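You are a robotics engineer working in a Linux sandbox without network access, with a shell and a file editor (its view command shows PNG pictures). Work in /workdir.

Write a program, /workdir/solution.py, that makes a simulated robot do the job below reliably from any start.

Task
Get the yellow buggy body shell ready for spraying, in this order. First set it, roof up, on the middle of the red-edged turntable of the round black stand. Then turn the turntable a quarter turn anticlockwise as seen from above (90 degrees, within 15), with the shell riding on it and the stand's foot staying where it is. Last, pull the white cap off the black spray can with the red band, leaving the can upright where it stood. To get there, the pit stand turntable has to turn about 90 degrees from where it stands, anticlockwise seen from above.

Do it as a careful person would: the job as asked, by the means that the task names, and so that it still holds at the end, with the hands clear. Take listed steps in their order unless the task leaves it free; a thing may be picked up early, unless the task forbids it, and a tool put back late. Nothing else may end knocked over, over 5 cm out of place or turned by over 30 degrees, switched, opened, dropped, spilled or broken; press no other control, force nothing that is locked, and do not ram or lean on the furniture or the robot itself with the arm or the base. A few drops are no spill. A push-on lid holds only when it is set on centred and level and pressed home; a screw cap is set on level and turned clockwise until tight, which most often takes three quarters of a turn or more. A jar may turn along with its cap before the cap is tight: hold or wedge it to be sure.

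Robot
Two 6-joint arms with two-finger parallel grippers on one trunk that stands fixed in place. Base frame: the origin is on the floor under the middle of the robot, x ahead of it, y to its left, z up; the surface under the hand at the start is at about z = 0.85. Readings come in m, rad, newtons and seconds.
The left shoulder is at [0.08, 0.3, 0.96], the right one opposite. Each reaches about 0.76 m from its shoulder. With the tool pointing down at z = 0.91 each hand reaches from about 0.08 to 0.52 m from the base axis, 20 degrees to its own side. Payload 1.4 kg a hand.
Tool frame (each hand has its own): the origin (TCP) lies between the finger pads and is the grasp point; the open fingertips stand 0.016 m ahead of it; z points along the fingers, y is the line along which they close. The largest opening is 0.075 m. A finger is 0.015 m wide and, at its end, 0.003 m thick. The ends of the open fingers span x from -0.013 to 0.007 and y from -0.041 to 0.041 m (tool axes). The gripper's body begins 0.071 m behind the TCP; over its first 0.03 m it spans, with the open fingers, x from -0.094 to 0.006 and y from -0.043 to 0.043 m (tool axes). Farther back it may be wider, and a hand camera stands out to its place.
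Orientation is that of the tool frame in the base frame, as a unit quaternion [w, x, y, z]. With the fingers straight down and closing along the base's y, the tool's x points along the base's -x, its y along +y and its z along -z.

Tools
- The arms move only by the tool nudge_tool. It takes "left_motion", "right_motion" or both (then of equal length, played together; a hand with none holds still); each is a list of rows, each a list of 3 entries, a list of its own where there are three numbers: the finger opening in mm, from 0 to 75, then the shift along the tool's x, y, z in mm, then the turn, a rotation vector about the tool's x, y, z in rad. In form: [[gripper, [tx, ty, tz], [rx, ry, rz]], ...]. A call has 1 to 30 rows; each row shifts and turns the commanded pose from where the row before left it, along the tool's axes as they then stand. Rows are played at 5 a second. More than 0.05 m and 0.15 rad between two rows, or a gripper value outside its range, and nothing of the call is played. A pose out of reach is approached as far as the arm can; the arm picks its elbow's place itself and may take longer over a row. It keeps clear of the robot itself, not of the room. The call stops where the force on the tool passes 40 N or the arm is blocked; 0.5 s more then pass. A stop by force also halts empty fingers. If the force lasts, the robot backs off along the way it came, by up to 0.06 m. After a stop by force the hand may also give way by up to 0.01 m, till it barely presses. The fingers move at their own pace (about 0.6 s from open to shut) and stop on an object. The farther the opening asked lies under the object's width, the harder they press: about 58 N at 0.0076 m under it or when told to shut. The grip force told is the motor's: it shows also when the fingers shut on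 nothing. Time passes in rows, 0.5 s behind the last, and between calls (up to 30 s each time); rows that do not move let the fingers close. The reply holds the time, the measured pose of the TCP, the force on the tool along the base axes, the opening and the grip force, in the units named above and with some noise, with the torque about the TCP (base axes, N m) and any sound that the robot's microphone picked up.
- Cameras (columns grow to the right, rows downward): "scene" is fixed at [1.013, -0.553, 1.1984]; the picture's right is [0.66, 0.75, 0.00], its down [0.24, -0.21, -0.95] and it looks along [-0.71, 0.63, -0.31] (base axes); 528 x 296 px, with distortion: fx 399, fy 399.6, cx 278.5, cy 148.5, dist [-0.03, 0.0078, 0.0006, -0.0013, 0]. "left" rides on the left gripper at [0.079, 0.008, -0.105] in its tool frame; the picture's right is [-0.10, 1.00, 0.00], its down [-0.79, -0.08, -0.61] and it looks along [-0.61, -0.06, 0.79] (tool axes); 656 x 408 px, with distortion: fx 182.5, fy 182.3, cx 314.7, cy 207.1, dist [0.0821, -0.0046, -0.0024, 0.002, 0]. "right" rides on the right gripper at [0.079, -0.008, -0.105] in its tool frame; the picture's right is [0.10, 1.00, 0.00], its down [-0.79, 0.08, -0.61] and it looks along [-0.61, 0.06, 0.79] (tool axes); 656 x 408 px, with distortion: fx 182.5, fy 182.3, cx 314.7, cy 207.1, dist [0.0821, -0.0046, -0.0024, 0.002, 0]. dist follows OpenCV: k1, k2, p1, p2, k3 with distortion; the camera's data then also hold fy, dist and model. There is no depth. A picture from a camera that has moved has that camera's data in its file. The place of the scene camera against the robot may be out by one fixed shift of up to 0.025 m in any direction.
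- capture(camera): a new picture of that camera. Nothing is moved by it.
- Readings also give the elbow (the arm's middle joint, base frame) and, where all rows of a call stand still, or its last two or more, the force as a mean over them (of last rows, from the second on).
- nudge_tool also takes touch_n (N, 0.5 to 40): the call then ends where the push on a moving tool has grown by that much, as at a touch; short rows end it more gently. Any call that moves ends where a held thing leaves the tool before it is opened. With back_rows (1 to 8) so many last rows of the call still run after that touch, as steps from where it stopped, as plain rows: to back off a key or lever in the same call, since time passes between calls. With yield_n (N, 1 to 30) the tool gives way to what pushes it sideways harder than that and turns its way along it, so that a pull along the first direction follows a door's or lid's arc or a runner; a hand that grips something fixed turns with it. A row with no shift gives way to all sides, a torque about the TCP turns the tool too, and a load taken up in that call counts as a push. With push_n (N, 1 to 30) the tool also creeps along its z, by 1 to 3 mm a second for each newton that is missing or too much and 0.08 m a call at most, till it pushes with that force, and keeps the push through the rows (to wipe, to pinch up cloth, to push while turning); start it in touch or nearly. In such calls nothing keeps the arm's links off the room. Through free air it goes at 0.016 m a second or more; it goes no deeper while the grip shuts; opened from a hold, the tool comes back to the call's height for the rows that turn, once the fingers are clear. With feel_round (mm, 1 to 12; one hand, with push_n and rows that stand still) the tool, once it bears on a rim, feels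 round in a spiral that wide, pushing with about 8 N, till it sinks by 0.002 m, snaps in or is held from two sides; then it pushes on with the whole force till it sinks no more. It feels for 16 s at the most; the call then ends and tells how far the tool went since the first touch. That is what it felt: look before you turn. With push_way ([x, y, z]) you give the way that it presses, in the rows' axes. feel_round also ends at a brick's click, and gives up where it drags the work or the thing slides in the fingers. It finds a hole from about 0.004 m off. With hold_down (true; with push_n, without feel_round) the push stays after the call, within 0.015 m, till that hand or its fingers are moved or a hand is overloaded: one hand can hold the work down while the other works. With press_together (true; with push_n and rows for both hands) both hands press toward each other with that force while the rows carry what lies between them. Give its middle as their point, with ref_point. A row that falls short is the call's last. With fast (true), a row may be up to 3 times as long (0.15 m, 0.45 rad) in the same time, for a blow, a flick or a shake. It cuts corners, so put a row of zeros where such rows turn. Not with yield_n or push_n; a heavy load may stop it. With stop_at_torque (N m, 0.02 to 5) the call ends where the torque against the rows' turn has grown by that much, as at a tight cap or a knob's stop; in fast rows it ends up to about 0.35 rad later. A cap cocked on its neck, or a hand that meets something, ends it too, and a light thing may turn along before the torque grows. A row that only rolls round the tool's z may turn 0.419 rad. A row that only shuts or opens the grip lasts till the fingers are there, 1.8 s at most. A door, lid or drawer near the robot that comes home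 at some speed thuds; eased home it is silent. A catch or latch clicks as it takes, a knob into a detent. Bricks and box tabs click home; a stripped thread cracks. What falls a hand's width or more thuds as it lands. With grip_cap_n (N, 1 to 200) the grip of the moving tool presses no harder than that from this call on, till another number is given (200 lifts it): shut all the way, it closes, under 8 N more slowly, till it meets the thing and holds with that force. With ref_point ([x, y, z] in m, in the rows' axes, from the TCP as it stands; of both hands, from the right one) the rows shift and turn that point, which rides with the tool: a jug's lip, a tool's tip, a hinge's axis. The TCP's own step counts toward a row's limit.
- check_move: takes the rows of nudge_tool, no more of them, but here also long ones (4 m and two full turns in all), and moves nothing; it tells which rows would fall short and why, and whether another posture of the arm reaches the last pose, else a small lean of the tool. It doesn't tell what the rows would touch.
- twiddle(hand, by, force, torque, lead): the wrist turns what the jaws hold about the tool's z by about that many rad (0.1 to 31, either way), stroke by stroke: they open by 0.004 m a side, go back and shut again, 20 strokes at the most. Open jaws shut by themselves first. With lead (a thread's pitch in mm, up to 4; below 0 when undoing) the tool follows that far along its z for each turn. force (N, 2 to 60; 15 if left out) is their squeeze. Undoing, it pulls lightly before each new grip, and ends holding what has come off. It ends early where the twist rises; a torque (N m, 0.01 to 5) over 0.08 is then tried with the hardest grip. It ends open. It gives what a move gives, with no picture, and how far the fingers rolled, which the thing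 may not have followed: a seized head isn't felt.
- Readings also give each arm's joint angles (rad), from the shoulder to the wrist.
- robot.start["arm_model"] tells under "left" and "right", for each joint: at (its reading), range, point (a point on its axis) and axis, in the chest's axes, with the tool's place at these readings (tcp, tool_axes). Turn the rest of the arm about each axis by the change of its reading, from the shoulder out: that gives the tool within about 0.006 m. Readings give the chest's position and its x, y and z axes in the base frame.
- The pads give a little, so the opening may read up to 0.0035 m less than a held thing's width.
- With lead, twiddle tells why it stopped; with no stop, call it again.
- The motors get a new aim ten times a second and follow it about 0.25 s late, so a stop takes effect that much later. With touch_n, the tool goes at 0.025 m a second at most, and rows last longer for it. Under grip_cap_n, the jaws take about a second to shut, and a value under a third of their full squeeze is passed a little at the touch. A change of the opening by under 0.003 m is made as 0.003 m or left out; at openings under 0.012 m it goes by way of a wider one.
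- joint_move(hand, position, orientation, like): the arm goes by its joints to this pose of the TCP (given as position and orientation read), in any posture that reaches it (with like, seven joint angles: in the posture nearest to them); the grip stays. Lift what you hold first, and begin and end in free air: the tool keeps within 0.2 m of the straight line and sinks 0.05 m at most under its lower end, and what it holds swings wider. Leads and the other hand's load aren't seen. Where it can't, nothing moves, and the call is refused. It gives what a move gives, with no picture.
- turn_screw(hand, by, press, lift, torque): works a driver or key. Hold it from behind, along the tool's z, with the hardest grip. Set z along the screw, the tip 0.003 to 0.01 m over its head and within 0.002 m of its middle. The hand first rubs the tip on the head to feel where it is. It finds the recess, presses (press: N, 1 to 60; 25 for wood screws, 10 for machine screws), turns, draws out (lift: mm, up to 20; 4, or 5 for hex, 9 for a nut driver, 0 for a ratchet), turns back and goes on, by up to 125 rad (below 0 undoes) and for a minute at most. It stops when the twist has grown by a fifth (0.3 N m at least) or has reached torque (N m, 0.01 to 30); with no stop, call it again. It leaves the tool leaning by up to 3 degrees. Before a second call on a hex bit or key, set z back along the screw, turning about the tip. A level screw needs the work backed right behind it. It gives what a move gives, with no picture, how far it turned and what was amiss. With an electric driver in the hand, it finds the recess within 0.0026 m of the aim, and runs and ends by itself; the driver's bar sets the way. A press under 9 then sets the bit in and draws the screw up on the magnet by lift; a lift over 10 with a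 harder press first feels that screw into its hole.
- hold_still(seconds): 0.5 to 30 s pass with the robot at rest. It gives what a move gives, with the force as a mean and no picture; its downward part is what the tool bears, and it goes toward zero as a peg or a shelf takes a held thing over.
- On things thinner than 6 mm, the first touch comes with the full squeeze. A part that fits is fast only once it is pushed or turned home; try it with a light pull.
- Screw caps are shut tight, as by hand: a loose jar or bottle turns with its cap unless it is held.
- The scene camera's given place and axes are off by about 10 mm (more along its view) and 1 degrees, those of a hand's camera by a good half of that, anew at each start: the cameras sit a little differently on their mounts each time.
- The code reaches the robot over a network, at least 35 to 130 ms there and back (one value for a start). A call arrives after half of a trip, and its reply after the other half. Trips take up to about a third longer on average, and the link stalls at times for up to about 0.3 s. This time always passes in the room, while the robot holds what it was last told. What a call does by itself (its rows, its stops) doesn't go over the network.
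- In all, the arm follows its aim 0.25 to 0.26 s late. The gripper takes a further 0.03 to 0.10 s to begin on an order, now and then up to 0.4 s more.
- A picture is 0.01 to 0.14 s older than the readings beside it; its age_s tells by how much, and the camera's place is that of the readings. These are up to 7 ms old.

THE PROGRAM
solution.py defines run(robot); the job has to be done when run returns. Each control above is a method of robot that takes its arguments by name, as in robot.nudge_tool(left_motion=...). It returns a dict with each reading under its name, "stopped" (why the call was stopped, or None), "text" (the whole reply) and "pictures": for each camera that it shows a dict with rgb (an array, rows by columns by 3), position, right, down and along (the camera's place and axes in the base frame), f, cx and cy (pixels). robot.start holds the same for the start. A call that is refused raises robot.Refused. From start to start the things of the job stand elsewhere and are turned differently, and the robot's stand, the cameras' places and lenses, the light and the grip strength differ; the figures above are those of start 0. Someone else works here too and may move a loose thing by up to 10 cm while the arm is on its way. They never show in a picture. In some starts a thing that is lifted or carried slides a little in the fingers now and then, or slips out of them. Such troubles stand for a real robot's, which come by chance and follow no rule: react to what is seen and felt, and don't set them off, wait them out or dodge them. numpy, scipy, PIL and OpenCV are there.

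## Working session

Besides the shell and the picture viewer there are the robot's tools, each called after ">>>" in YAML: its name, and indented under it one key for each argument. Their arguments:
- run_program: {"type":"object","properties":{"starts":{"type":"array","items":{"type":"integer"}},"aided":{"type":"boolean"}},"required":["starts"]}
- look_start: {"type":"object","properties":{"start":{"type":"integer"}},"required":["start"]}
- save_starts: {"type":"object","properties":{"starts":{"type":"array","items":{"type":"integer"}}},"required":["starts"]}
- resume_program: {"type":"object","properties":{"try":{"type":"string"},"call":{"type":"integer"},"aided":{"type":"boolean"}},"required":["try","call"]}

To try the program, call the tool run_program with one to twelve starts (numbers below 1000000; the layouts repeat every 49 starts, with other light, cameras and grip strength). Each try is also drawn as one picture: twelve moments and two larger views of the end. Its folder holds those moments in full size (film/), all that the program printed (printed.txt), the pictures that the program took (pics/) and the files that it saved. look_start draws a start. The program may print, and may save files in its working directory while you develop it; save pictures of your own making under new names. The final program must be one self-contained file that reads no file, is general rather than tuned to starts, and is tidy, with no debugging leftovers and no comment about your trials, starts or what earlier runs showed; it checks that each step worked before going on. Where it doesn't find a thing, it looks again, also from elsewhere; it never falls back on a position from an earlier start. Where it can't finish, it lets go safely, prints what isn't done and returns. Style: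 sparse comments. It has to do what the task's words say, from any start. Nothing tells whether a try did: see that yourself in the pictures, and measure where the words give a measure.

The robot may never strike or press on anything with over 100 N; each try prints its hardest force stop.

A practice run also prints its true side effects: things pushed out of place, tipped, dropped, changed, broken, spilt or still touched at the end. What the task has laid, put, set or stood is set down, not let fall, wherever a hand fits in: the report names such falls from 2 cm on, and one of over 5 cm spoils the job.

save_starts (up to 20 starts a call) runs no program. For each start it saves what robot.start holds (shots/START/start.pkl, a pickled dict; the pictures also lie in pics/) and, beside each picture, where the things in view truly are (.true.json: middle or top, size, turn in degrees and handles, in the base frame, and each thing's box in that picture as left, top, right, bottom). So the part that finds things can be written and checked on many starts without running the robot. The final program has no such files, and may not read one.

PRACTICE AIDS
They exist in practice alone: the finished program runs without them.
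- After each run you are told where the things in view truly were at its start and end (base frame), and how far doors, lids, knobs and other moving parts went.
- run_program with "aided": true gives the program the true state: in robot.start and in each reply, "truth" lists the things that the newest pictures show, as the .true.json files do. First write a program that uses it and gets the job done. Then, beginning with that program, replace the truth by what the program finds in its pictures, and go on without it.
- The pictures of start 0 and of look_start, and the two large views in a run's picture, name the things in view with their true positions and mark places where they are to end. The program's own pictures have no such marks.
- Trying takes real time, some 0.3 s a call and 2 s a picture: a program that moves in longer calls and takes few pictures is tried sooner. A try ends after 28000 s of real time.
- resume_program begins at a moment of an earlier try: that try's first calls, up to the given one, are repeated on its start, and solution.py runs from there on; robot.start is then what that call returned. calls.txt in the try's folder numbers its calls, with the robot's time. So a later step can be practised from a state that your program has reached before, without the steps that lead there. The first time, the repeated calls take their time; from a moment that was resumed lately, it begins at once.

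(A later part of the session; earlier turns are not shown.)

```bash
cd /workdir; cat dev/things.py
```

```text
def colours(rgb):
    """How yellow and how red each pixel is, with the picture's colour cast taken out."""
    im = cv2.GaussianBlur(rgb.astype(np.float32), (0, 0), 0.5)
    light = im.mean(2)
    plain = (light > 40) & (light < 220) & (np.ptp(im, axis=2) < 0.3 * light)
    if plain.sum() > 2000:
        im = im / np.median(im[plain] / light[plain, None], axis=0).astype(np.float32)
    r, g, b = im[..., 0], im[..., 1], im[..., 2]
    hue = (g - b) / np.maximum(r - b, 1)
    strength = (r - b) / (r + 15)
    yellow = np.clip(strength / 0.6, 0, 1) * np.clip((hue - 0.3) / 0.15, 0, 1) * np.clip((1.3 - hue) / 0.2, 0, 1)
    red = np.clip((r - np.maximum(g, b)) / (r + 15) / 0.5, 0, 1) * np.clip((0.42 - hue) / 0.15, 0, 1)
    return yellow.astype(np.float32), red.astype(np.float32)


class Sight:
    """A picture with the camera's best known pose, its colour maps and what the hand hides."""

    def __init__(self, view, pose, hidden=None, levelled=False):
        self.view, self.pose, self.levelled = view, pose, levelled
        self.yellow, self.red = colours(view.rgb)
        self.gray = np.log(view.rgb.astype(np.float32).mean(2) + 12)
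        self.hidden = np.zeros(view.size[::-1], np.uint8) if hidden is None else hidden

    def project(self, P):
        return self.view.project(P, self.pose)

    def shows(self, px, margin=3):
        return self.view.inside(px, margin) & (sample(self.hidden, px) == 0)

    def normals(self, P, outward):
        px = self.project(P)
        n = self.project(P + 0.001 * outward) - px
        return px, n / (np.linalg.norm(n, axis=-1, keepdims=True) + 1e-9)


# Shell, in mm: place along it (nose first), half width and height of the hull, the same of the spine and cabin.
SHELL = np.array([
    [103, 98, 80, 60, 45, 32, 15, 0, -20, -40, -55, -68, -76],
    [11.6, 14.6, 17.8, 23.9, 31.3, 40.8, 47.8, 49.0, 49.2, 48.0, 44.0, 35.0, 30.0],
    [5.5, 8.0, 10.5, 12.8, 15.0, 17.5, 21.0, 20.0, 17.0, 16.0, 16.5, 17.0, 16.5],
    [4.2, 6.3, 9.8, 12.4, 15.7, 19.4, 22.3, 22.8, 22.9, 23.3, 22.3, 19.3, 17.1],
    [9.2, 12.1, 15.2, 17.8, 20.1, 24.7, 34.8, 43.5, 46.0, 41.2, 34.1, 28.4, 26.5]]).T / 1000
SHELL_ROUND = (0.65, 0.53)
WINDOW_CORNERS = np.array([[-30.5, 16.2, 41.4], [5.3, 14.7, 38.3], [9.5, 21.7, 27.6], [-26.8, 24.3, 27.8],
                           [6.8, 10.6, 38.1], [25.4, 14.4, 26.0]]) / 1000
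WING = box((-0.1035, -0.073), (-0.049, 0.049), (0.027, 0.043))


def shell_skin(table, rounding):
    rows = np.arange(len(table))
    fine = np.column_stack([np.interp(np.arange(4 * rows[-1] + 1) / 4, rows, c) for c in table.T])
    a = np.linspace(0, np.pi, 25)
    return np.array([np.stack([fine[:, :1] + 0 * a, fine[:, 1 + 2 * k, None] * np.sign(np.cos(a)) * abs(np.cos(a)) ** e,
                               fine[:, 2 + 2 * k, None] * abs(np.sin(a)) ** e], -1) for k, e in enumerate(rounding)])


def shell_windows(corners):
    """Points on the windows' rims, each with the way into its window and the way that it faces."""
    mirror = corners * [1, -1, 1]
    rims = []
    for quad in (corners[:4], mirror[:4], np.array([corners[4], mirror[4], mirror[5], corners[5]])):
        facing = unit(np.cross(quad[2] - quad[0], quad[3] - quad[1]))
        for a, b in zip(quad, np.roll(quad, -1, 0)):
            rims += [[a + (b - a) * u, b - a, quad.mean(0), facing * np.sign(facing[2])] for u in (0.25, 0.5, 0.75)]
    return np.array(rims).transpose(1, 0, 2)


SKIN = shell_skin(SHELL, SHELL_ROUND)
WINDOWS = shell_windows(WINDOW_CORNERS)


def shell_parts(skin=SKIN, stride=4, thin=1):
    return [skin[k, i:i + stride + 1:4, ::thin].reshape(-1, 3) for k in (0, 1) for i in range(0, skin.shape[1] - 1, stride)]


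def shell_overlap(sight, S, seen):
    """Share of agreement between the yellow patch and the shell's outline at pose S."""
    C = inv(S) @ sight.pose
    body = paint(sight.view, COARSE_SHELL, C)[::2, ::2] > 0
    shown = body & (sight.hidden[::2, ::2] == 0) & (paint(sight.view, [WING], C)[::2, ::2] == 0)
    return (seen & shown).sum() / max((seen | shown).sum(), 1)


COARSE_SHELL = shell_parts(stride=12, thin=3)


def yellow_patches(sight):
    """Strongly yellow patches, largest first, with the stripes and windows in them filled."""
    strong = ((sight.yellow > 0.75) & (sight.hidden == 0)).astype(np.uint8)
    r, g, b = sight.view.rgb.astype(np.float32).transpose(2, 0, 1)
    strong = cv2.morphologyEx(strong & (g - b > 0.45 * (r - b)), cv2.MORPH_OPEN, np.ones((2, 2)))
    count, labels, stats, _ = cv2.connectedComponentsWithStats(cv2.dilate(strong, np.ones((7, 7))))
    for k in 1 + np.argsort(-stats[1:, cv2.CC_STAT_AREA])[:4]:
        size = max(3, int(0.16 * np.sqrt(stats[k, cv2.CC_STAT_AREA]))) | 1
        disc = cv2.getStructuringElement(cv2.MORPH_ELLIPSE, (size, size))
        patch = (cv2.dilate((labels == k).astype(np.uint8), disc) > 0) & (sight.yellow > 0.55) & (sight.hidden == 0)
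        patch = binary_fill_holes(cv2.morphologyEx(patch.astype(np.uint8), cv2.MORPH_CLOSE, disc))
        if patch.sum() > 120:
            yield patch & (sight.hidden == 0)


def shell_edges(sight, S, span, skin=SKIN, windows=WINDOWS):
    """Points of the shell's outline and windows at pose S (as indices), and where the picture has their edges."""
    view, C = sight.view, inv(S) @ sight.pose
    mask = paint(view, shell_parts(skin), C, zoom=2)
    rims = cv2.findContours(mask, cv2.RETR_EXTERNAL, cv2.CHAIN_APPROX_NONE)[0]
    rim = np.concatenate([c[::8, 0] for c in rims] + [np.zeros((1, 2), int)])
    soft = cv2.GaussianBlur(mask.astype(np.float32), (0, 0), 3)
    n = -np.column_stack([g[rim[:, 1], rim[:, 0]] for g in np.gradient(soft)[::-1]])
    n /= np.linalg.norm(n, axis=1, keepdims=True) + 1e-9
    P = skin.reshape(-1, 3)
    px = view.project(P, C)
    k = cKDTree(px).query((rim + 0.5) / 2 - 0.5, 5)[1]
    k = k[np.arange(len(k)), (px[k] * n[:, None]).sum(-1).argmax(1)]
    wing = cv2.dilate(paint(view, [WING], C), np.ones((5, 5)))
    ok = sight.shows(px[k], 5) & (sample(wing, px[k]) == 0) & (P[k, 0] > -0.07)
    W, along, middle, facing = windows
    wx = view.project(W, C)
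    wn = (view.project(W + 0.01 * along, C) - wx)[:, ::-1] * [1, -1]
    wn *= np.sign(((view.project(middle, C) - wx) * wn).sum(1))[:, None] / (np.linalg.norm(wn, axis=1, keepdims=True) + 1e-9)
    look = C[:3, 3] - W
    lit = ((look * facing).sum(1) > 0.45 * np.linalg.norm(look, axis=1)) & sight.shows(wx, 5) & (sample(wing, wx) == 0)
    k, px, n = np.r_[k[ok], len(P) + np.flatnonzero(lit)], np.vstack([px[k[ok]], wx[lit]]), np.vstack([n[ok], wn[lit]])
    if len(k) < 8:
        return None
    d, height = find_edges(sight.yellow, px, n, span, 1.0)
    return k, px + n * d[:, None], n, np.clip(height / 0.5, 0, 1) ** 2


def fit_shell(sight, S, sigma, spans=(8, 5, 4, 3)):
    """Refines a pose of the shell; also gives the share of its edges that the picture bears out."""
    P, x = np.vstack([SKIN.reshape(-1, 3), WINDOWS[0]]), np.zeros(6)
    for span in spans:
        edges = shell_edges(sight, nudge(S, x), span)
        if edges is None:
            return S, 0.0
        k, goal, n, w = edges
        x, r = fit_step(lambda x: sight.project(apply(nudge(S, x), P[k])), x, goal, n, w / 2, sigma, 0.4 * span)
    return nudge(S, x), ((abs(r) < 2) & (w > 0.2)).sum() / max(len(r), 30)


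def climb(score, x, steps, halvings):
    x, steps = np.array(x, float), np.array(steps, float)
    best = score(x)
    for _ in range(halvings):
        for _ in range(8):
            start = best
            for move in np.vstack([np.diag(steps), -np.diag(steps)]):
                s = score(x + move)
                if s > best:
                    best, x = s, x + move
            if best == start:
                break
        steps /= 2
    return best, x


def lying(x, z):
    return frame(rotz(x[2]), [x[0], x[1], z])


def find_shell(sight, z=TABLE, near=None):
    """Pose of the shell lying roof up at height z (x toward its nose, origin under its middle), or None."""
    for patch in yellow_patches(sight):
        spots = sight.view.on_plane(np.argwhere(patch)[::5, ::-1], z + 0.018, sight.pose)
        c = np.median(spots, axis=0)
        if not (0.15 < c[0] < 0.9 and abs(c[1]) < 0.7) or near is not None and np.hypot(*(c - near)[:2]) > 0.18:
            continue
        score = lambda x: shell_overlap(sight, lying(x, z), patch[::2, ::2])
        starts = [[c[0], c[1], a] for a in np.arange(12) * np.pi / 6]
        tried = sorted((climb(score, x, [0.012, 0.012, 0.26], 1) for x in starts), key=lambda t: -t[0])
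        fits = []
        for _, x in tried[:4]:
            overlap, x = climb(score, x, [0.006, 0.006, 0.1], 3)
            if overlap > 0.55:
                S, share = fit_shell(sight, lying(x, z), [0.01, 0.01, 0.0015, 0.008, 0.008, 0.1])
                fits.append((overlap + share, S))
        if fits and max(f[0] for f in fits) > 1.2:
            return max(fits, key=lambda f: f[0])[1]
    return None


PLATE, PLATE_Z = np.array([0.055, 0.0385]), (0.0442, 0.0482)
PAD, PAD_Z = np.array([0.052, 0.035]), 0.052
FOOT_RADIUS, FOOT_Z = 0.062, 0.007
SIDES = np.array([[1, 0], [0, 1], [-1, 0], [0, -1]])


def rectangle(half, z, places=np.linspace(-0.9, 0.9, 9)):
    """Points round a level rectangle, their outward directions and the directions of its sides."""
    u = np.asarray(places)[None, :, None]
    run = SIDES[:, ::-1] * [-1, 1]
    lift = lambda a: np.column_stack([a.reshape(-1, 2), np.zeros(4 * u.size)])
    return lift((SIDES[:, None] + u * run[:, None]) * half) + UP * z, lift(SIDES[:, None] + 0 * u), lift(run[:, None] + 0 * u)


def circle(radius, z, count=48):
    a = np.arange(count) * 2 * np.pi / count
    out = np.column_stack([np.cos(a), np.sin(a), 0 * a])
    return out * radius + UP * z, out, np.cross(UP, out)


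def edge_set(sight, T, shape, toward=None):
    """Pixels of a model edge and its normals in the picture, signed by a direction of the model."""
    P, out, run = shape
    px, t = sight.normals(apply(T, P), run @ T[:3, :3].T)
    n = t[:, ::-1] * [1, -1]
    way = sight.normals(apply(T, P), (out if toward is None else toward + 0 * out) @ T[:3, :3].T)[1]
    return px, n * np.sign((n * way).sum(1))[:, None]


def facing(sight, T, shape):
    look = apply(inv(T), sight.pose[:3, 3]) - shape[0]
    return (look * shape[1]).sum(1) / np.linalg.norm(look[:, :2], axis=1)


def fit_edges(sight, T, features, sigma, spans):
    """Fits a model given as features(T) -> [(shape, toward, search, which points)]; tells which points hold."""
    x = np.zeros(6)
    for span in spans:
        found = []
        for k, (shape, toward, search, use) in enumerate(features(nudge(T, x))):
            px, n = edge_set(sight, nudge(T, x), shape, toward)
            use = use & sight.shows(px)
            if use.any():
                d, clear = search(px[use], n[use], span)
                found.append((shape[0][use], px[use] + n[use] * d[:, None], n[use], np.clip(clear, 0, 1) ** 2, np.full(use.sum(), k)))
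        if not found:
            return T, np.zeros(0, bool), np.zeros(0, int)
        P, goal, n, w, kind = (np.concatenate(a) for a in zip(*found))
        x, r = fit_step(lambda x: sight.project(apply(nudge(T, x), P)), x, goal, n, w / 2, sigma, 0.4 * span)
    return nudge(T, x), (abs(r) < 1.5) & (w > 0.15), kind


def fit_stand(sight, T, spans=(5, 4, 3, 3)):
    """Refines the stand's pose (x along the turntable); counts the points borne out, and due, on its red edge and foot."""
    low, high, pad = rectangle(PLATE, PLATE_Z[0]), rectangle(PAD, PLATE_Z[1]), rectangle(PAD, PAD_Z)
    foot, crown = circle(FOOT_RADIUS, 0), circle(FOOT_RADIUS, FOOT_Z)
    red, dark = partial(find_edges, sight.red / 0.4), partial(find_edges, -sight.gray / 0.8)

    def features(T):
        near = facing(sight, T, low) > 0.15
        plate = paint(sight.view, [np.vstack([rectangle(PLATE + 0.006, z)[0] for z in (PLATE_Z[0], PAD_Z)])], inv(T) @ sight.pose)
        free = lambda shape: sample(plate, sight.project(apply(T, shape[0]))) == 0
        return [(low, None, red, near), (high, UP, red, near), (foot, None, dark, (facing(sight, T, foot) > 0.1) & free(foot)),
                (crown, UP, dark, (facing(sight, T, crown) > 0.3) & free(crown)), (pad, None, dark, facing(sight, T, pad) < -0.15)]

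    T, good, kind = fit_edges(sight, T, features, (0.01, 0.01, 0.001, 0.005, 0.005, 0.1), spans)
    return T, np.array([[good[m].sum(), m.sum()] for m in (kind < 2, kind == 2)])


def plan_view(sight, image, z, x, y):
    X, Y = np.meshgrid(x, y, indexing="ij")
    return sample(image * (sight.hidden == 0), sight.project(np.dstack([X, Y, np.full_like(X, z)])))


def peaks(score, count, gap):
    score = score.copy()
    for _ in range(count):
        i, j = np.unravel_index(score.argmax(), score.shape)
        yield i, j
        score[max(0, i - gap):i + gap, max(0, j - gap):j + gap] = -np.inf


def stand_score(sight, T, counts):
    def redness(shape, use=True):
        px = sight.project(apply(T, shape[0]))
        return sample(sight.red, px[sight.shows(px) & use]).sum() / max(np.sum(sight.shows(px) & use), 1)

    beyond = rectangle(PLATE, np.mean(PLATE_Z), [-1.3, -1.18, 1.18, 1.3])
    stray = redness(beyond, facing(sight, T, beyond) > 0.15) + sum(redness(rectangle(PAD * k, PAD_Z)) for k in (0.3, 0.55, 0.8))
    return (counts[:, 0] / np.maximum(counts[:, 1], [24, 14])).sum() - 1.5 * stray


def find_stand(sight):
    """Pose of the stand (x along its bare turntable, origin under its middle), or None."""
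    res = 0.002
    x, y = np.arange(0.2, 0.9, res), np.arange(-0.45, 0.45, res)
    red = plan_view(sight, sight.red, TABLE + np.mean(PLATE_Z), x, y)
    X, Y = np.meshgrid(*[np.arange(-40, 41) * res] * 2, indexing="ij")
    angles = np.arange(24) * np.pi / 24
    maps = []
    for a in angles:
        out = np.maximum(abs(X * np.cos(a) + Y * np.sin(a)) - PLATE[0], abs(Y * np.cos(a) - X * np.sin(a)) - PLATE[1])
        ring, beside = abs(out) < 0.003, (abs(out) > 0.009) & (out < 0.018)
        maps.append(cv2.filter2D(red, -1, (ring / ring.sum() - 1.5 * beside / beside.sum()).astype(np.float32), borderType=cv2.BORDER_CONSTANT))
    maps = np.array(maps)
    best = (1.3, None)
    for i, j in peaks(maps.max(0), 10, 6):
        T = lying([x[i], y[j], angles[maps[:, i, j].argmax()]], TABLE)
        corner = np.sign(apply(inv(T), sight.pose[:3, 3])[:2])
        for guess in (T, T @ lying([*corner * (PLATE - PLATE[::-1]), np.pi / 2], 0)):
            fit = fit_stand(sight, guess)
            best = max(best, (stand_score(sight, *fit), fit[0]), key=lambda t: t[0])
    return best[1]


CAN_RADIUS = 0.033
BAND_Z, CAP_Z = (0.1335, 0.1442), (0.147, 0.199)


def can_side(sight, T, sign, low, high, count=8):
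    """Points on one side of the can's outline between two heights."""
    eye = apply(inv(T), sight.pose[:3, 3])[:2]
    out = rotz(sign * np.arccos(min(CAN_RADIUS / np.linalg.norm(eye), 0.99))) @ unit([*eye, 0])
    return out * CAN_RADIUS + np.outer(np.linspace(low, high, count), UP), np.tile(out, (count, 1)), np.tile(UP, (count, 1))


def fit_can(sight, T, lean=0.005, spans=(6, 4, 3, 3)):
    """Refines the can's pose; counts the points borne out, and due, on its band, its body and its cap."""
    band, foot = circle(CAN_RADIUS, BAND_Z[1]), circle(CAN_RADIUS, 0.001)
    red, dark = partial(find_edges, sight.red / 0.4), partial(find_edges, -sight.gray / 1.2)
    line = partial(find_line, np.log(sight.view.rgb.astype(np.float32) + 20) / 0.5)
    stretches = [(0.012, 0.045), (0.05, 0.085), (0.09, 0.125), (0.153, 0.19)]
    middle = frame(p=0.12 * UP)

    def features(M):
        T = M @ inv(middle)
        found = [(band, UP, red, facing(sight, T, band) > 0.25), (foot, None, dark, facing(sight, T, foot) > 0.4)]
        found += [(can_side(sight, T, s, BAND_Z[0] + 0.002, BAND_Z[1] - 0.002, 4), None, red, True) for s in (1, -1)]
        found += [(can_side(sight, T, s, *z), None, line, True) for z in stretches for s in (1, -1)]
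        return [((shape[0] - middle[:3, 3], *shape[1:]), *rest) for shape, *rest in found]

    M, good, kind = fit_edges(sight, T @ middle, features, (0.01, 0.01, 0.2 * lean + 0.001, lean, lean, 1e-4), spans)
    return M @ inv(middle), np.array([[good[m].sum(), m.sum()] for m in (kind == 0, (kind >= 2) & (kind < 10), kind >= 10)])


def is_can(counts):
    return counts[0, 0] >= max(6, 0.7 * counts[0, 1]) and counts[1:, 0].sum() >= max(20, 0.45 * counts[1:, 1].sum())


def find_can(sight):
    """Pose of the upright can (origin under its middle), or None."""
    x, y = np.arange(0.2, 0.85, 0.003), np.arange(-0.45, 0.5, 0.003)
    C = np.dstack([*np.meshgrid(x, y, indexing="ij"), np.full((len(x), len(y)), TABLE)])
    to = (sight.pose[:3, 3] - C) * [1, 1, 0]
    far = np.linalg.norm(to, axis=-1, keepdims=True)
    to /= far + 1e-9
    side = np.cross(UP, to)
    red = sight.red * (sight.hidden == 0)
    at = lambda a, r, z: sample(red, sight.project(C + r * (np.cos(a) * to + np.sin(a) * side) + UP * z))
    score = sum(at(a, CAN_RADIUS, BAND_Z[1] - 0.003) + at(a, CAN_RADIUS, BAND_Z[0] + 0.003)
                - at(a, CAN_RADIUS, BAND_Z[1] + 0.006) - at(a, CAN_RADIUS, 0.1) for a in np.linspace(-1.1, 1.1, 5)) / 10
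    score -= sum(at(s * 1.45, CAN_RADIUS + 0.005, np.mean(BAND_Z)) for s in (1, -1)) / 4
    score[far[..., 0] < 0.06] = 0
    best = (0, None)
    for i, j in peaks(score, 6, 4):
        if score[i, j] > 0.3:
            T, counts = fit_can(sight, frame(p=C[i, j]))
            if is_can(counts):
                best = max(best, (score[i, j] + counts[:, 0].sum() / 60, T), key=lambda t: t[0])
    return best[1]
```

```bash
cd /workdir; cat dev/kin.py dev/cam.py dev/weave.py dev/edges.py dev/hand.py dev/body.py
```

```text
import numpy as np
from scipy.spatial.transform import Rotation

UP = np.array([0.0, 0.0, 1.0])
STIFFNESS = np.array([80, 80, np.inf, 80, 10, 10, 10])


def unit(v):
    v = np.asarray(v, float)
    return v / np.linalg.norm(v)


def rot(v):
    return Rotation.from_rotvec(v).as_matrix()


def rotvec(R):
    return Rotation.from_matrix(R).as_rotvec()


def rotz(a):
    c, s = np.cos(a), np.sin(a)
    return np.array([[c, -s, 0], [s, c, 0], [0, 0, 1.0]])


def wrap(a):
    return (a + np.pi) % (2 * np.pi) - np.pi


def frame(R=None, p=None):
    T = np.eye(4)
    if R is not None:
        T[:3, :3] = R
    if p is not None:
        T[:3, 3] = p
    return T


def inv(T):
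    return frame(T[:3, :3].T, -T[:3, :3].T @ T[:3, 3])


def apply(T, P):
    return np.asarray(P) @ T[:3, :3].T + T[:3, 3]


def shifted(T, v):
    return frame(T[:3, :3], T[:3, 3] + np.asarray(v))


def yaw(T):
    return np.arctan2(T[1, 0], T[0, 0])


def across(A, B):
    return np.hypot(*(A[:2, 3] - B[:2, 3]))


class Kinematics:
    """Closed-form model of one arm, taken from the robot's own description of it."""

    def __init__(self, model, chest):
        self.at = np.array(model["at"])
        self.range = np.array(model["range"])
        P = apply(chest, model["point"])
        A = np.array(model["axis"]) @ chest[:3, :3].T
        tcp = apply(chest, model["tcp"])
        axes = chest[:3, :3] @ np.array(model["tool_axes"]).T
        self.base = np.array([P[0, 0], P[0, 1], P[1, 2]])
        side = unit(A[1])
        ahead = np.cross(side, UP)
        self.azimuth = np.arctan2(ahead[1], ahead[0])
        wrist = P[6] + A[6] * np.dot(P[5] - P[6], A[6])
        self.lead = np.dot(P[1] - self.base, ahead)
        links = [P[3] - P[1], P[4] - P[3], wrist - P[4]]
        self.length = np.array([np.hypot(v @ ahead, v[2]) for v in links])
        self.offset = (tcp - wrist) @ axes
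        self.sign = np.array([np.sign(A[0, 2]), 1, 0, 1, 1, np.sign(A[5] @ ahead), np.sign(A[6] @ axes[:, 2])])
        pitch = [np.arctan2(v @ ahead, v[2]) for v in links]
        self.bend = wrap(self._split(axes, self.azimuth)[0] - pitch[2])
        _, swing, roll = self._split(axes, self.azimuth)
        self.zero = np.array([self.azimuth, pitch[0], 0, pitch[1] - pitch[0], wrap(pitch[2] - pitch[1]), swing, roll])

    @staticmethod
    def _split(R, azimuth):
        M = rotz(-azimuth) @ R
        pitch = np.arctan2(M[0, 2], M[2, 2]) % (2 * np.pi)
        swing = np.arcsin(np.clip(M[1, 2], -1, 1))
        return pitch, swing, np.arctan2(M[1, 0], M[1, 1])

    def solve(self, T):
        """Joint angles for a tool pose and their least distance (rad) from a limit; below 0 if out of reach."""
        w = T[:3, 3] - T[:3, :3] @ self.offset - self.base
        azimuth = np.arctan2(w[1], w[0])
        pitch, swing, roll = self._split(T[:3, :3], azimuth)
        pitch -= self.bend
        a, b, c = self.length
        r = np.hypot(w[0], w[1]) - self.lead - c * np.sin(pitch)
        h = w[2] - c * np.cos(pitch)
        cos_elbow = (r * r + h * h - a * a - b * b) / (2 * a * b)
        elbow = np.arccos(np.clip(cos_elbow, -1, 1))
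        upper = np.arctan2(r, h) - np.arctan2(b * np.sin(elbow), a + b * np.cos(elbow))
        angles = np.array([azimuth, upper, 0, elbow, pitch - upper - elbow, swing, roll])
        q = self.at + self.sign * wrap(angles - self.zero)
        room = np.delete(np.minimum(q - self.range[:, 0], self.range[:, 1] - q), 2).min()
        return q, min(room, 5 * (np.hypot(w[0], w[1]) - 0.16), elbow - 0.25 if cos_elbow < 1 else 0.75 - cos_elbow)

    def links(self, q):
        """Places of shoulder, elbow, wrist pitch joint and wrist centre, and the joints' plain angles."""
        g = self.zero + self.sign * (np.asarray(q) - self.at)
        ahead, pitch = rotz(g[0])[:, 0], np.cumsum(g[[1, 3, 4]])[:, None]
        steps = self.length[:, None] * (ahead * np.sin(pitch) + UP * np.cos(pitch))
        return np.cumsum([self.base + ahead * self.lead, *steps], axis=0), g

    def tool(self, q):
        places, g = self.links(q)
        R = rotz(g[0]) @ rot([0, g[[1, 3, 4]].sum() + self.bend, 0]) @ rot([-g[5], 0, 0]) @ rotz(g[6])
        return frame(R, places[-1] + R @ self.offset)

    def bearing(self, T, force):
        """The pose to command so that the soft joints rest at T and exert this force there."""
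        q = self.solve(T)[0]
        lever = np.array([self.tool(q + e * 1e-5)[:3, 3] - self.tool(q)[:3, 3] for e in np.eye(7)]) / 1e-5
        return self.tool(q + lever @ force / STIFFNESS) @ inv(self.tool(q)) @ T
class View:
    """One picture with its lens; pose maps camera axes (right, down, along) into the base frame."""

    def __init__(self, pic):
        self.rgb = np.ascontiguousarray(pic["rgb"])
        self.gray = np.log(self.rgb.astype(np.float32).mean(2) + 8)
        self.f = np.array([pic["f"], pic.get("fy", pic["f"])])
        self.c = np.array([pic["cx"], pic["cy"]])
        self.dist = np.array(pic.get("dist", np.zeros(5)), float)
        R = Rotation.from_matrix(np.column_stack([pic["right"], pic["down"], pic["along"]])).as_matrix()
        self.pose = frame(R, pic["position"])
        self.size = np.array(self.rgb.shape[1::-1])
        corners = np.array([[0, 0], [0, 1], [1, 0], [1, 1]]) * self.size
        self.limit = 1.1 * (self.normal(corners) ** 2).sum(-1).max()

    def _distort(self, x, y):
        k1, k2, p1, p2, k3 = self.dist
        r2 = x * x + y * y
        g = 1 + r2 * (k1 + r2 * (k2 + r2 * k3))
        return x * g + 2 * p1 * x * y + p2 * (r2 + 2 * x * x), y * g + p1 * (r2 + 2 * y * y) + 2 * p2 * x * y

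    def normal(self, px):
        goal = (np.asarray(px, float) - self.c) / self.f
        n = goal.copy()
        for _ in range(25):
            n += 0.7 * (goal - np.stack(self._distort(n[..., 0], n[..., 1]), -1))
        return n

    def project(self, P, pose=None):
        """Pixels of points; those behind or far beside the camera land outside the picture."""
        C = apply(inv(self.pose if pose is None else pose), P)
        z = np.maximum(C[..., 2], 1e-4)
        x, y = C[..., 0] / z, C[..., 1] / z
        shrink = np.sqrt(np.minimum(1, self.limit / (x * x + y * y + 1e-12)))
        return np.stack(self._distort(x * shrink, y * shrink), -1) * self.f + self.c

    def rays(self, px, pose=None):
        n = self.normal(px)
        return np.concatenate([n, np.ones_like(n[..., :1])], -1) @ (self.pose if pose is None else pose)[:3, :3].T

    def on_plane(self, px, z, pose=None):
        o = (self.pose if pose is None else pose)[:3, 3]
        d = self.rays(px, pose)
        return o + d * ((z - o[2]) / np.minimum(d[..., 2:], -1e-3))

    def inside(self, px, margin=2):
        return ((px >= margin) & (px <= self.size - 1 - margin)).all(-1)


def sample(image, px, border=0):
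    px = np.asarray(px, np.float32)
    flat = px.reshape(-1, 2)
    pad = 256 - len(flat) % 256
    grid = np.concatenate([flat, np.zeros((pad, 2), np.float32)]).reshape(-1, 256, 2)
    out = cv2.remap(image, grid, None, cv2.INTER_LINEAR, borderMode=cv2.BORDER_CONSTANT, borderValue=border)
    return out.reshape((-1,) + image.shape[2:])[:len(flat)].reshape(px.shape[:-1] + image.shape[2:])
TABLE = 0.85
CELL = 0.002
WEAVE = np.array([[80.4, -27.3], [27.3, 80.4]])


def weave(view, pose, P, seen, blur):
    """On a level grid of points: the two waves of the mat's check, and how surely they are there."""
    px = view.project(P, pose)
    seen = (seen & view.inside(px)).astype(np.float32)
    smooth = lambda a, s: cv2.GaussianBlur(a.astype(np.float32), (0, 0), s / CELL)
    flat = sample(view.gray, px)
    detail = (flat - smooth(flat * seen, 0.005) / (smooth(seen, 0.005) + 1e-6)) * seen
    energy = np.sqrt(smooth(detail ** 2, blur)) + 0.02
    phases = [2 * np.pi * P[..., :2] @ k for k in WEAVE]
    Z = [(smooth(detail * np.cos(a), blur) - 1j * smooth(detail * np.sin(a), blur)) / energy for a in phases]
    return Z, np.clip((np.minimum(abs(Z[0]), abs(Z[1])) - 0.15) / 0.15, 0, 1) * seen


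def grid(x, y, z=TABLE):
    X, Y = np.meshgrid(x, y, indexing="ij")
    return np.dstack([X, Y, np.full_like(X, z)])


def weave_terms(view, pose, reach, blur, lag):
    """Phase drift of the mat's check between pairs of places, as seen from this pose."""
    half = min(reach * (pose[2, 3] - TABLE), 0.36)
    g = np.arange(-half, half, CELL)
    P = grid(pose[0, 3] + g, pose[1, 3] + g)
    Z, trust = weave(view, pose, P, np.hypot(g[:, None], g) < half, blur)
    every = (slice(None, None, 3),) * 2
    d, trust = (P - pose[:3, 3])[every], trust[every]
    slide = np.stack([np.cross(e, d) for e in np.eye(3)] + [np.broadcast_to(UP, d.shape)], -2)
    slide = slide[..., :2] - slide[..., 2:] * (d[..., :2] / d[..., 2:])[..., None, :]
    n = max(1, round(lag / CELL / 3))
    rows = []
    for k, z in zip(WEAVE, Z):
        z, J = z[every], slide @ k
        for a, b in ((np.s_[n:, :], np.s_[:-n, :]), (np.s_[:, n:], np.s_[:, :-n])):
            w = trust[a] * trust[b]
            m = w > 0
            rows.append(np.column_stack([(J[a] - J[b])[m], np.angle(z[a] * z[b].conj())[m] / (2 * np.pi), w[m]]))
    return np.concatenate(rows), trust.sum() * (3 * CELL) ** 2


def level(view, pose):
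    """The camera's true tilt, heading and height, from the check of the mat; and the area that told it."""
    pose, done = pose.copy(), np.zeros(4)
    prior = np.diag(1 / np.array([0.06, 0.06, 0.06, 0.012]) ** 2)
    for reach, blur, lag in [(1.6, 0.006, 0.006)] * 2 + [(2.2, 0.007, 0.012)] * 2 + [(2.8, 0.009, 0.03)] * 2 + [(2.8, 0.009, 0.06)] * 2:
        rows, area = weave_terms(view, pose, reach, blur, lag)
        J, drift, w = rows[:, :4], rows[:, 4], rows[:, 5]
        spread = 0.012 * np.sqrt(lag / 0.001)
        step = np.zeros(4)
        for _ in range(4):
            k = w / (1 + ((drift - J @ step) / (2 * spread)) ** 2) / spread ** 2 / 30
            step = np.linalg.solve((J.T * k) @ J + prior, (J.T * k) @ drift - prior @ done)
        done += step
        pose = frame(rot(step[:3]) @ pose[:3, :3], pose[:3, 3] + UP * step[3])
    return pose, area
def nudge(T, x):
    return frame(rot(x[3:6]) @ T[:3, :3], T[:3, 3] + x[:3])


def slopes(image, px, normal, span, soft):
    t = np.arange(-span - 2, span + 2.01, 0.5)
    tangent = normal[:, ::-1] * [1, -1]
    line = px[:, None] + normal[:, None] * t[:, None]
    profile = sum(sample(image, line + s * tangent[:, None]) for s in (-1, 0, 1)) / 3
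    return t[3:-3], -gaussian_filter1d(profile, 2 * soft, axis=1, order=1)[:, 3:-3] * 5 * soft


def crests(t, drop, span):
    i = 1 + np.argmax((drop * (1 - 0.4 * (t / span) ** 2))[:, 1:-1], axis=1)
    a, b, c = (drop[np.arange(len(drop)), i + k] for k in (-1, 0, 1))
    return t[i] + 0.25 * np.clip((a - c) / np.minimum(a - 2 * b + c, -1e-9), -1, 1), b


def find_edges(image, px, normal, span, soft=0.8):
    """Along each outward normal: offset (px) and height of the clearest drop of the image."""
    return crests(*slopes(image, px, normal, span, soft), span)


def find_line(image, px, normal, span):
    """The same for one straight edge of any colours through all the points."""
    t, drop = slopes(image, px, normal, span, 0.8)
    return crests(t, np.tile(abs(np.median(drop, axis=0)).mean(-1), (len(px), 1)), span)


def fit_step(pixels, x, goal, normal, weight, sigma, scale):
    """Robust Gauss-Newton: the parameters, near 0 by sigma, that bring pixels(x) onto the edges at goal."""
    across = lambda x: ((pixels(x) - goal) * normal).sum(1)
    r = across(x)
    J = np.column_stack([(across(x + e * 1e-5) - r) / 1e-5 for e in np.eye(len(x))])
    prior = np.diag(1 / np.asarray(sigma) ** 2)
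    step = np.zeros(len(x))
    for _ in range(6):
        w = weight / (1 + ((r + J @ step) / scale) ** 2) ** 2 / scale ** 2
        step = -np.linalg.solve((J.T * w) @ J + prior, (J.T * w) @ r + prior @ x)
    return x + step, r + J @ step
FINGER = np.array([[6.5, 1.7, 16.0], [5.1, 7.7, -11.0], [6.1, 22.9, -50.6], [7.6, 22.2, -57.2],
                   [0.5, 1.0, 17.3], [-7.3, 0.0, 12.6], [-38.9, 1.6, -23.0]]) / 1000
FINGER_EDGES = [(0, 1, 5, 1), (1, 2, 14, 1), (2, 3, 3, 1), (4, 5, 3, -1), (5, 6, 12, -1)]
FINGER_ROOT = np.array([[8, 0, -70], [8, 25, -70], [-70, 0, -62], [-70, 25, -66]]) / 1000


def box(x, y, z):
    return np.array([[a, b, c] for a in x for b in y for c in z], float)


def hand_parts(opening):
    """Convex pieces of a gripper, in its tool frame."""
    finger = np.vstack([FINGER, FINGER_ROOT]) + [0, opening / 2, 0]
    rail = box((-0.094, 0.008), (-0.055, 0.055), (-0.059, -0.1))
    motor = box((-0.08, -0.008), (-0.036, 0.036), (-0.1, -0.17))
    return [finger, finger * [1, -1, 1], rail, motor]


def paint(view, parts, pose, mask=None, zoom=1):
    if mask is None:
        mask = np.zeros(view.size[::-1] * zoom, np.uint8)
    for P in parts:
        px = (view.project(P, pose) + 0.5) * zoom - 0.5
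        cv2.fillConvexPoly(mask, cv2.convexHull(np.round(px * 8).astype(np.int32)), 1, shift=3)
    return mask


def finger_outline(view, opening, mount):
    P, D = [], []
    for s in (1, -1):
        for a, b, n, way in FINGER_EDGES:
            d = FINGER[b] - FINGER[a]
            P.append((FINGER[a] + d * (np.arange(n)[:, None] + 0.5) / n + [0, opening / 2, 0]) * [1, s, 1])
            D.append(np.tile(d * [s, 1, s] * way, (n, 1)))
    P, D = np.vstack(P), np.vstack(D)
    px = view.project(P, mount)
    along = view.project(P + 0.01 * D, mount) - px
    return P, px, along[:, ::-1] * [1, -1] / np.linalg.norm(along, axis=1, keepdims=True)


def fit_mount(shots, mount):
    """Where the camera really sits on the hand, from the outline of the open fingers in its pictures."""
    dark = [-np.log(cv2.GaussianBlur(v.rgb.astype(np.float32).mean(2), (0, 0), 0.5) + 12) for v, _ in shots]
    g = np.arange(-0.02, 0.0201, 0.002)
    shifts = np.stack(np.meshgrid(g, g, g), -1).reshape(-1, 3)
    score = 0
    for (view, opening), image in zip(shots, dark):
        P, _, n = finger_outline(view, opening, mount)
        px = view.project(P - shifts[:, None], mount)
        score += np.clip(sample(image, px - 2.5 * n) - sample(image, px + 2.5 * n), -0.3, 0.6).mean(1)
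    x = np.r_[shifts[score.argmax()], 0, 0, 0]
    for span in (5, 4, 3, 3):
        found = []
        for (view, opening), image in zip(shots, dark):
            P, px, n = finger_outline(view, opening, nudge(mount, x))
            d, height = find_edges(image, px, n, span, 1.0)
            found.append((P, px + n * d[:, None], n, np.clip(height / 0.5, 0, 1)))
        P, goal, n, w = (np.concatenate(a) for a in zip(*found))
        x, r = fit_step(lambda x: view.project(P, nudge(mount, x)), x, goal, n, w, [0.006] * 3 + [0.006] * 3, 1.0)
    return nudge(mount, x), np.mean((abs(r) < 1) & (w > 0.3))
def strung(a, b, gap):
    a, b = np.array(a, float), np.array(b, float)
    return a + (b - a) * np.linspace(0, 1, int(np.ceil(np.linalg.norm((b - a)[:3]) / gap)) + 1)[:, None]


def beads(*corners, gap=6):
    """Balls (x, y, z, radius, given in mm) along a line through these corners."""
    return np.vstack([strung(a, b, gap) for a, b in zip(corners, corners[1:])]) / 1000


FINGER_BALLS = np.vstack([
    beads((-6, 1, 12, 1), (0, 1, 16, 1), (5, 1, 15, 1), (3, 4, -11, 4), gap=4),
    beads((3, 4, -11, 4), (0, 16, -50, 7)), beads((0, 3, -11, 3), (2, 4, -52, 4), gap=10),
    beads((-6, 1, 12, 1), (-37, 3, -23, 3), gap=4), beads((-37, 3, -23, 3), (-58, 4, -42, 4), (-88, 5, -53, 5)),
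    beads((-14, 5, -14, 5), (-26, 10, -48, 11), gap=10)])
BODY_BALLS = np.vstack([beads((-2, y, -69, 10), (-84, y, -69, 10), gap=14) for y in (-38, -13, 13, 38)]
                       + [beads((-44, 0, -95, 31), (-44, 0, -175, 31), gap=20), beads((-82, -12, -88, 14), (-82, 12, -88, 14), gap=12),
                          beads((-15, 0, -124, 6), (80, 0, -117, 9), gap=12), beads((84, -8, -112, 15), (84, 8, -112, 15), gap=16)])


def moved(T, balls):
    return np.column_stack([apply(T, balls[:, :3]), balls[:, 3]])


def hand_balls(T, opening):
    finger = FINGER_BALLS + [0, opening / 2, 0, 0]
    return moved(T, np.vstack([finger, finger * [1, -1, 1, 1], BODY_BALLS]))


def arm_balls(joints):
    _, elbow, pitch, wrist = joints
    motor = wrist + 0.065 * unit(wrist - pitch)
    u = np.linspace(0, 1, 7)[:, None]
    return np.column_stack([np.vstack([elbow + (pitch - elbow) * u, pitch + (motor - pitch) * u]), np.full(14, 0.04)])
```

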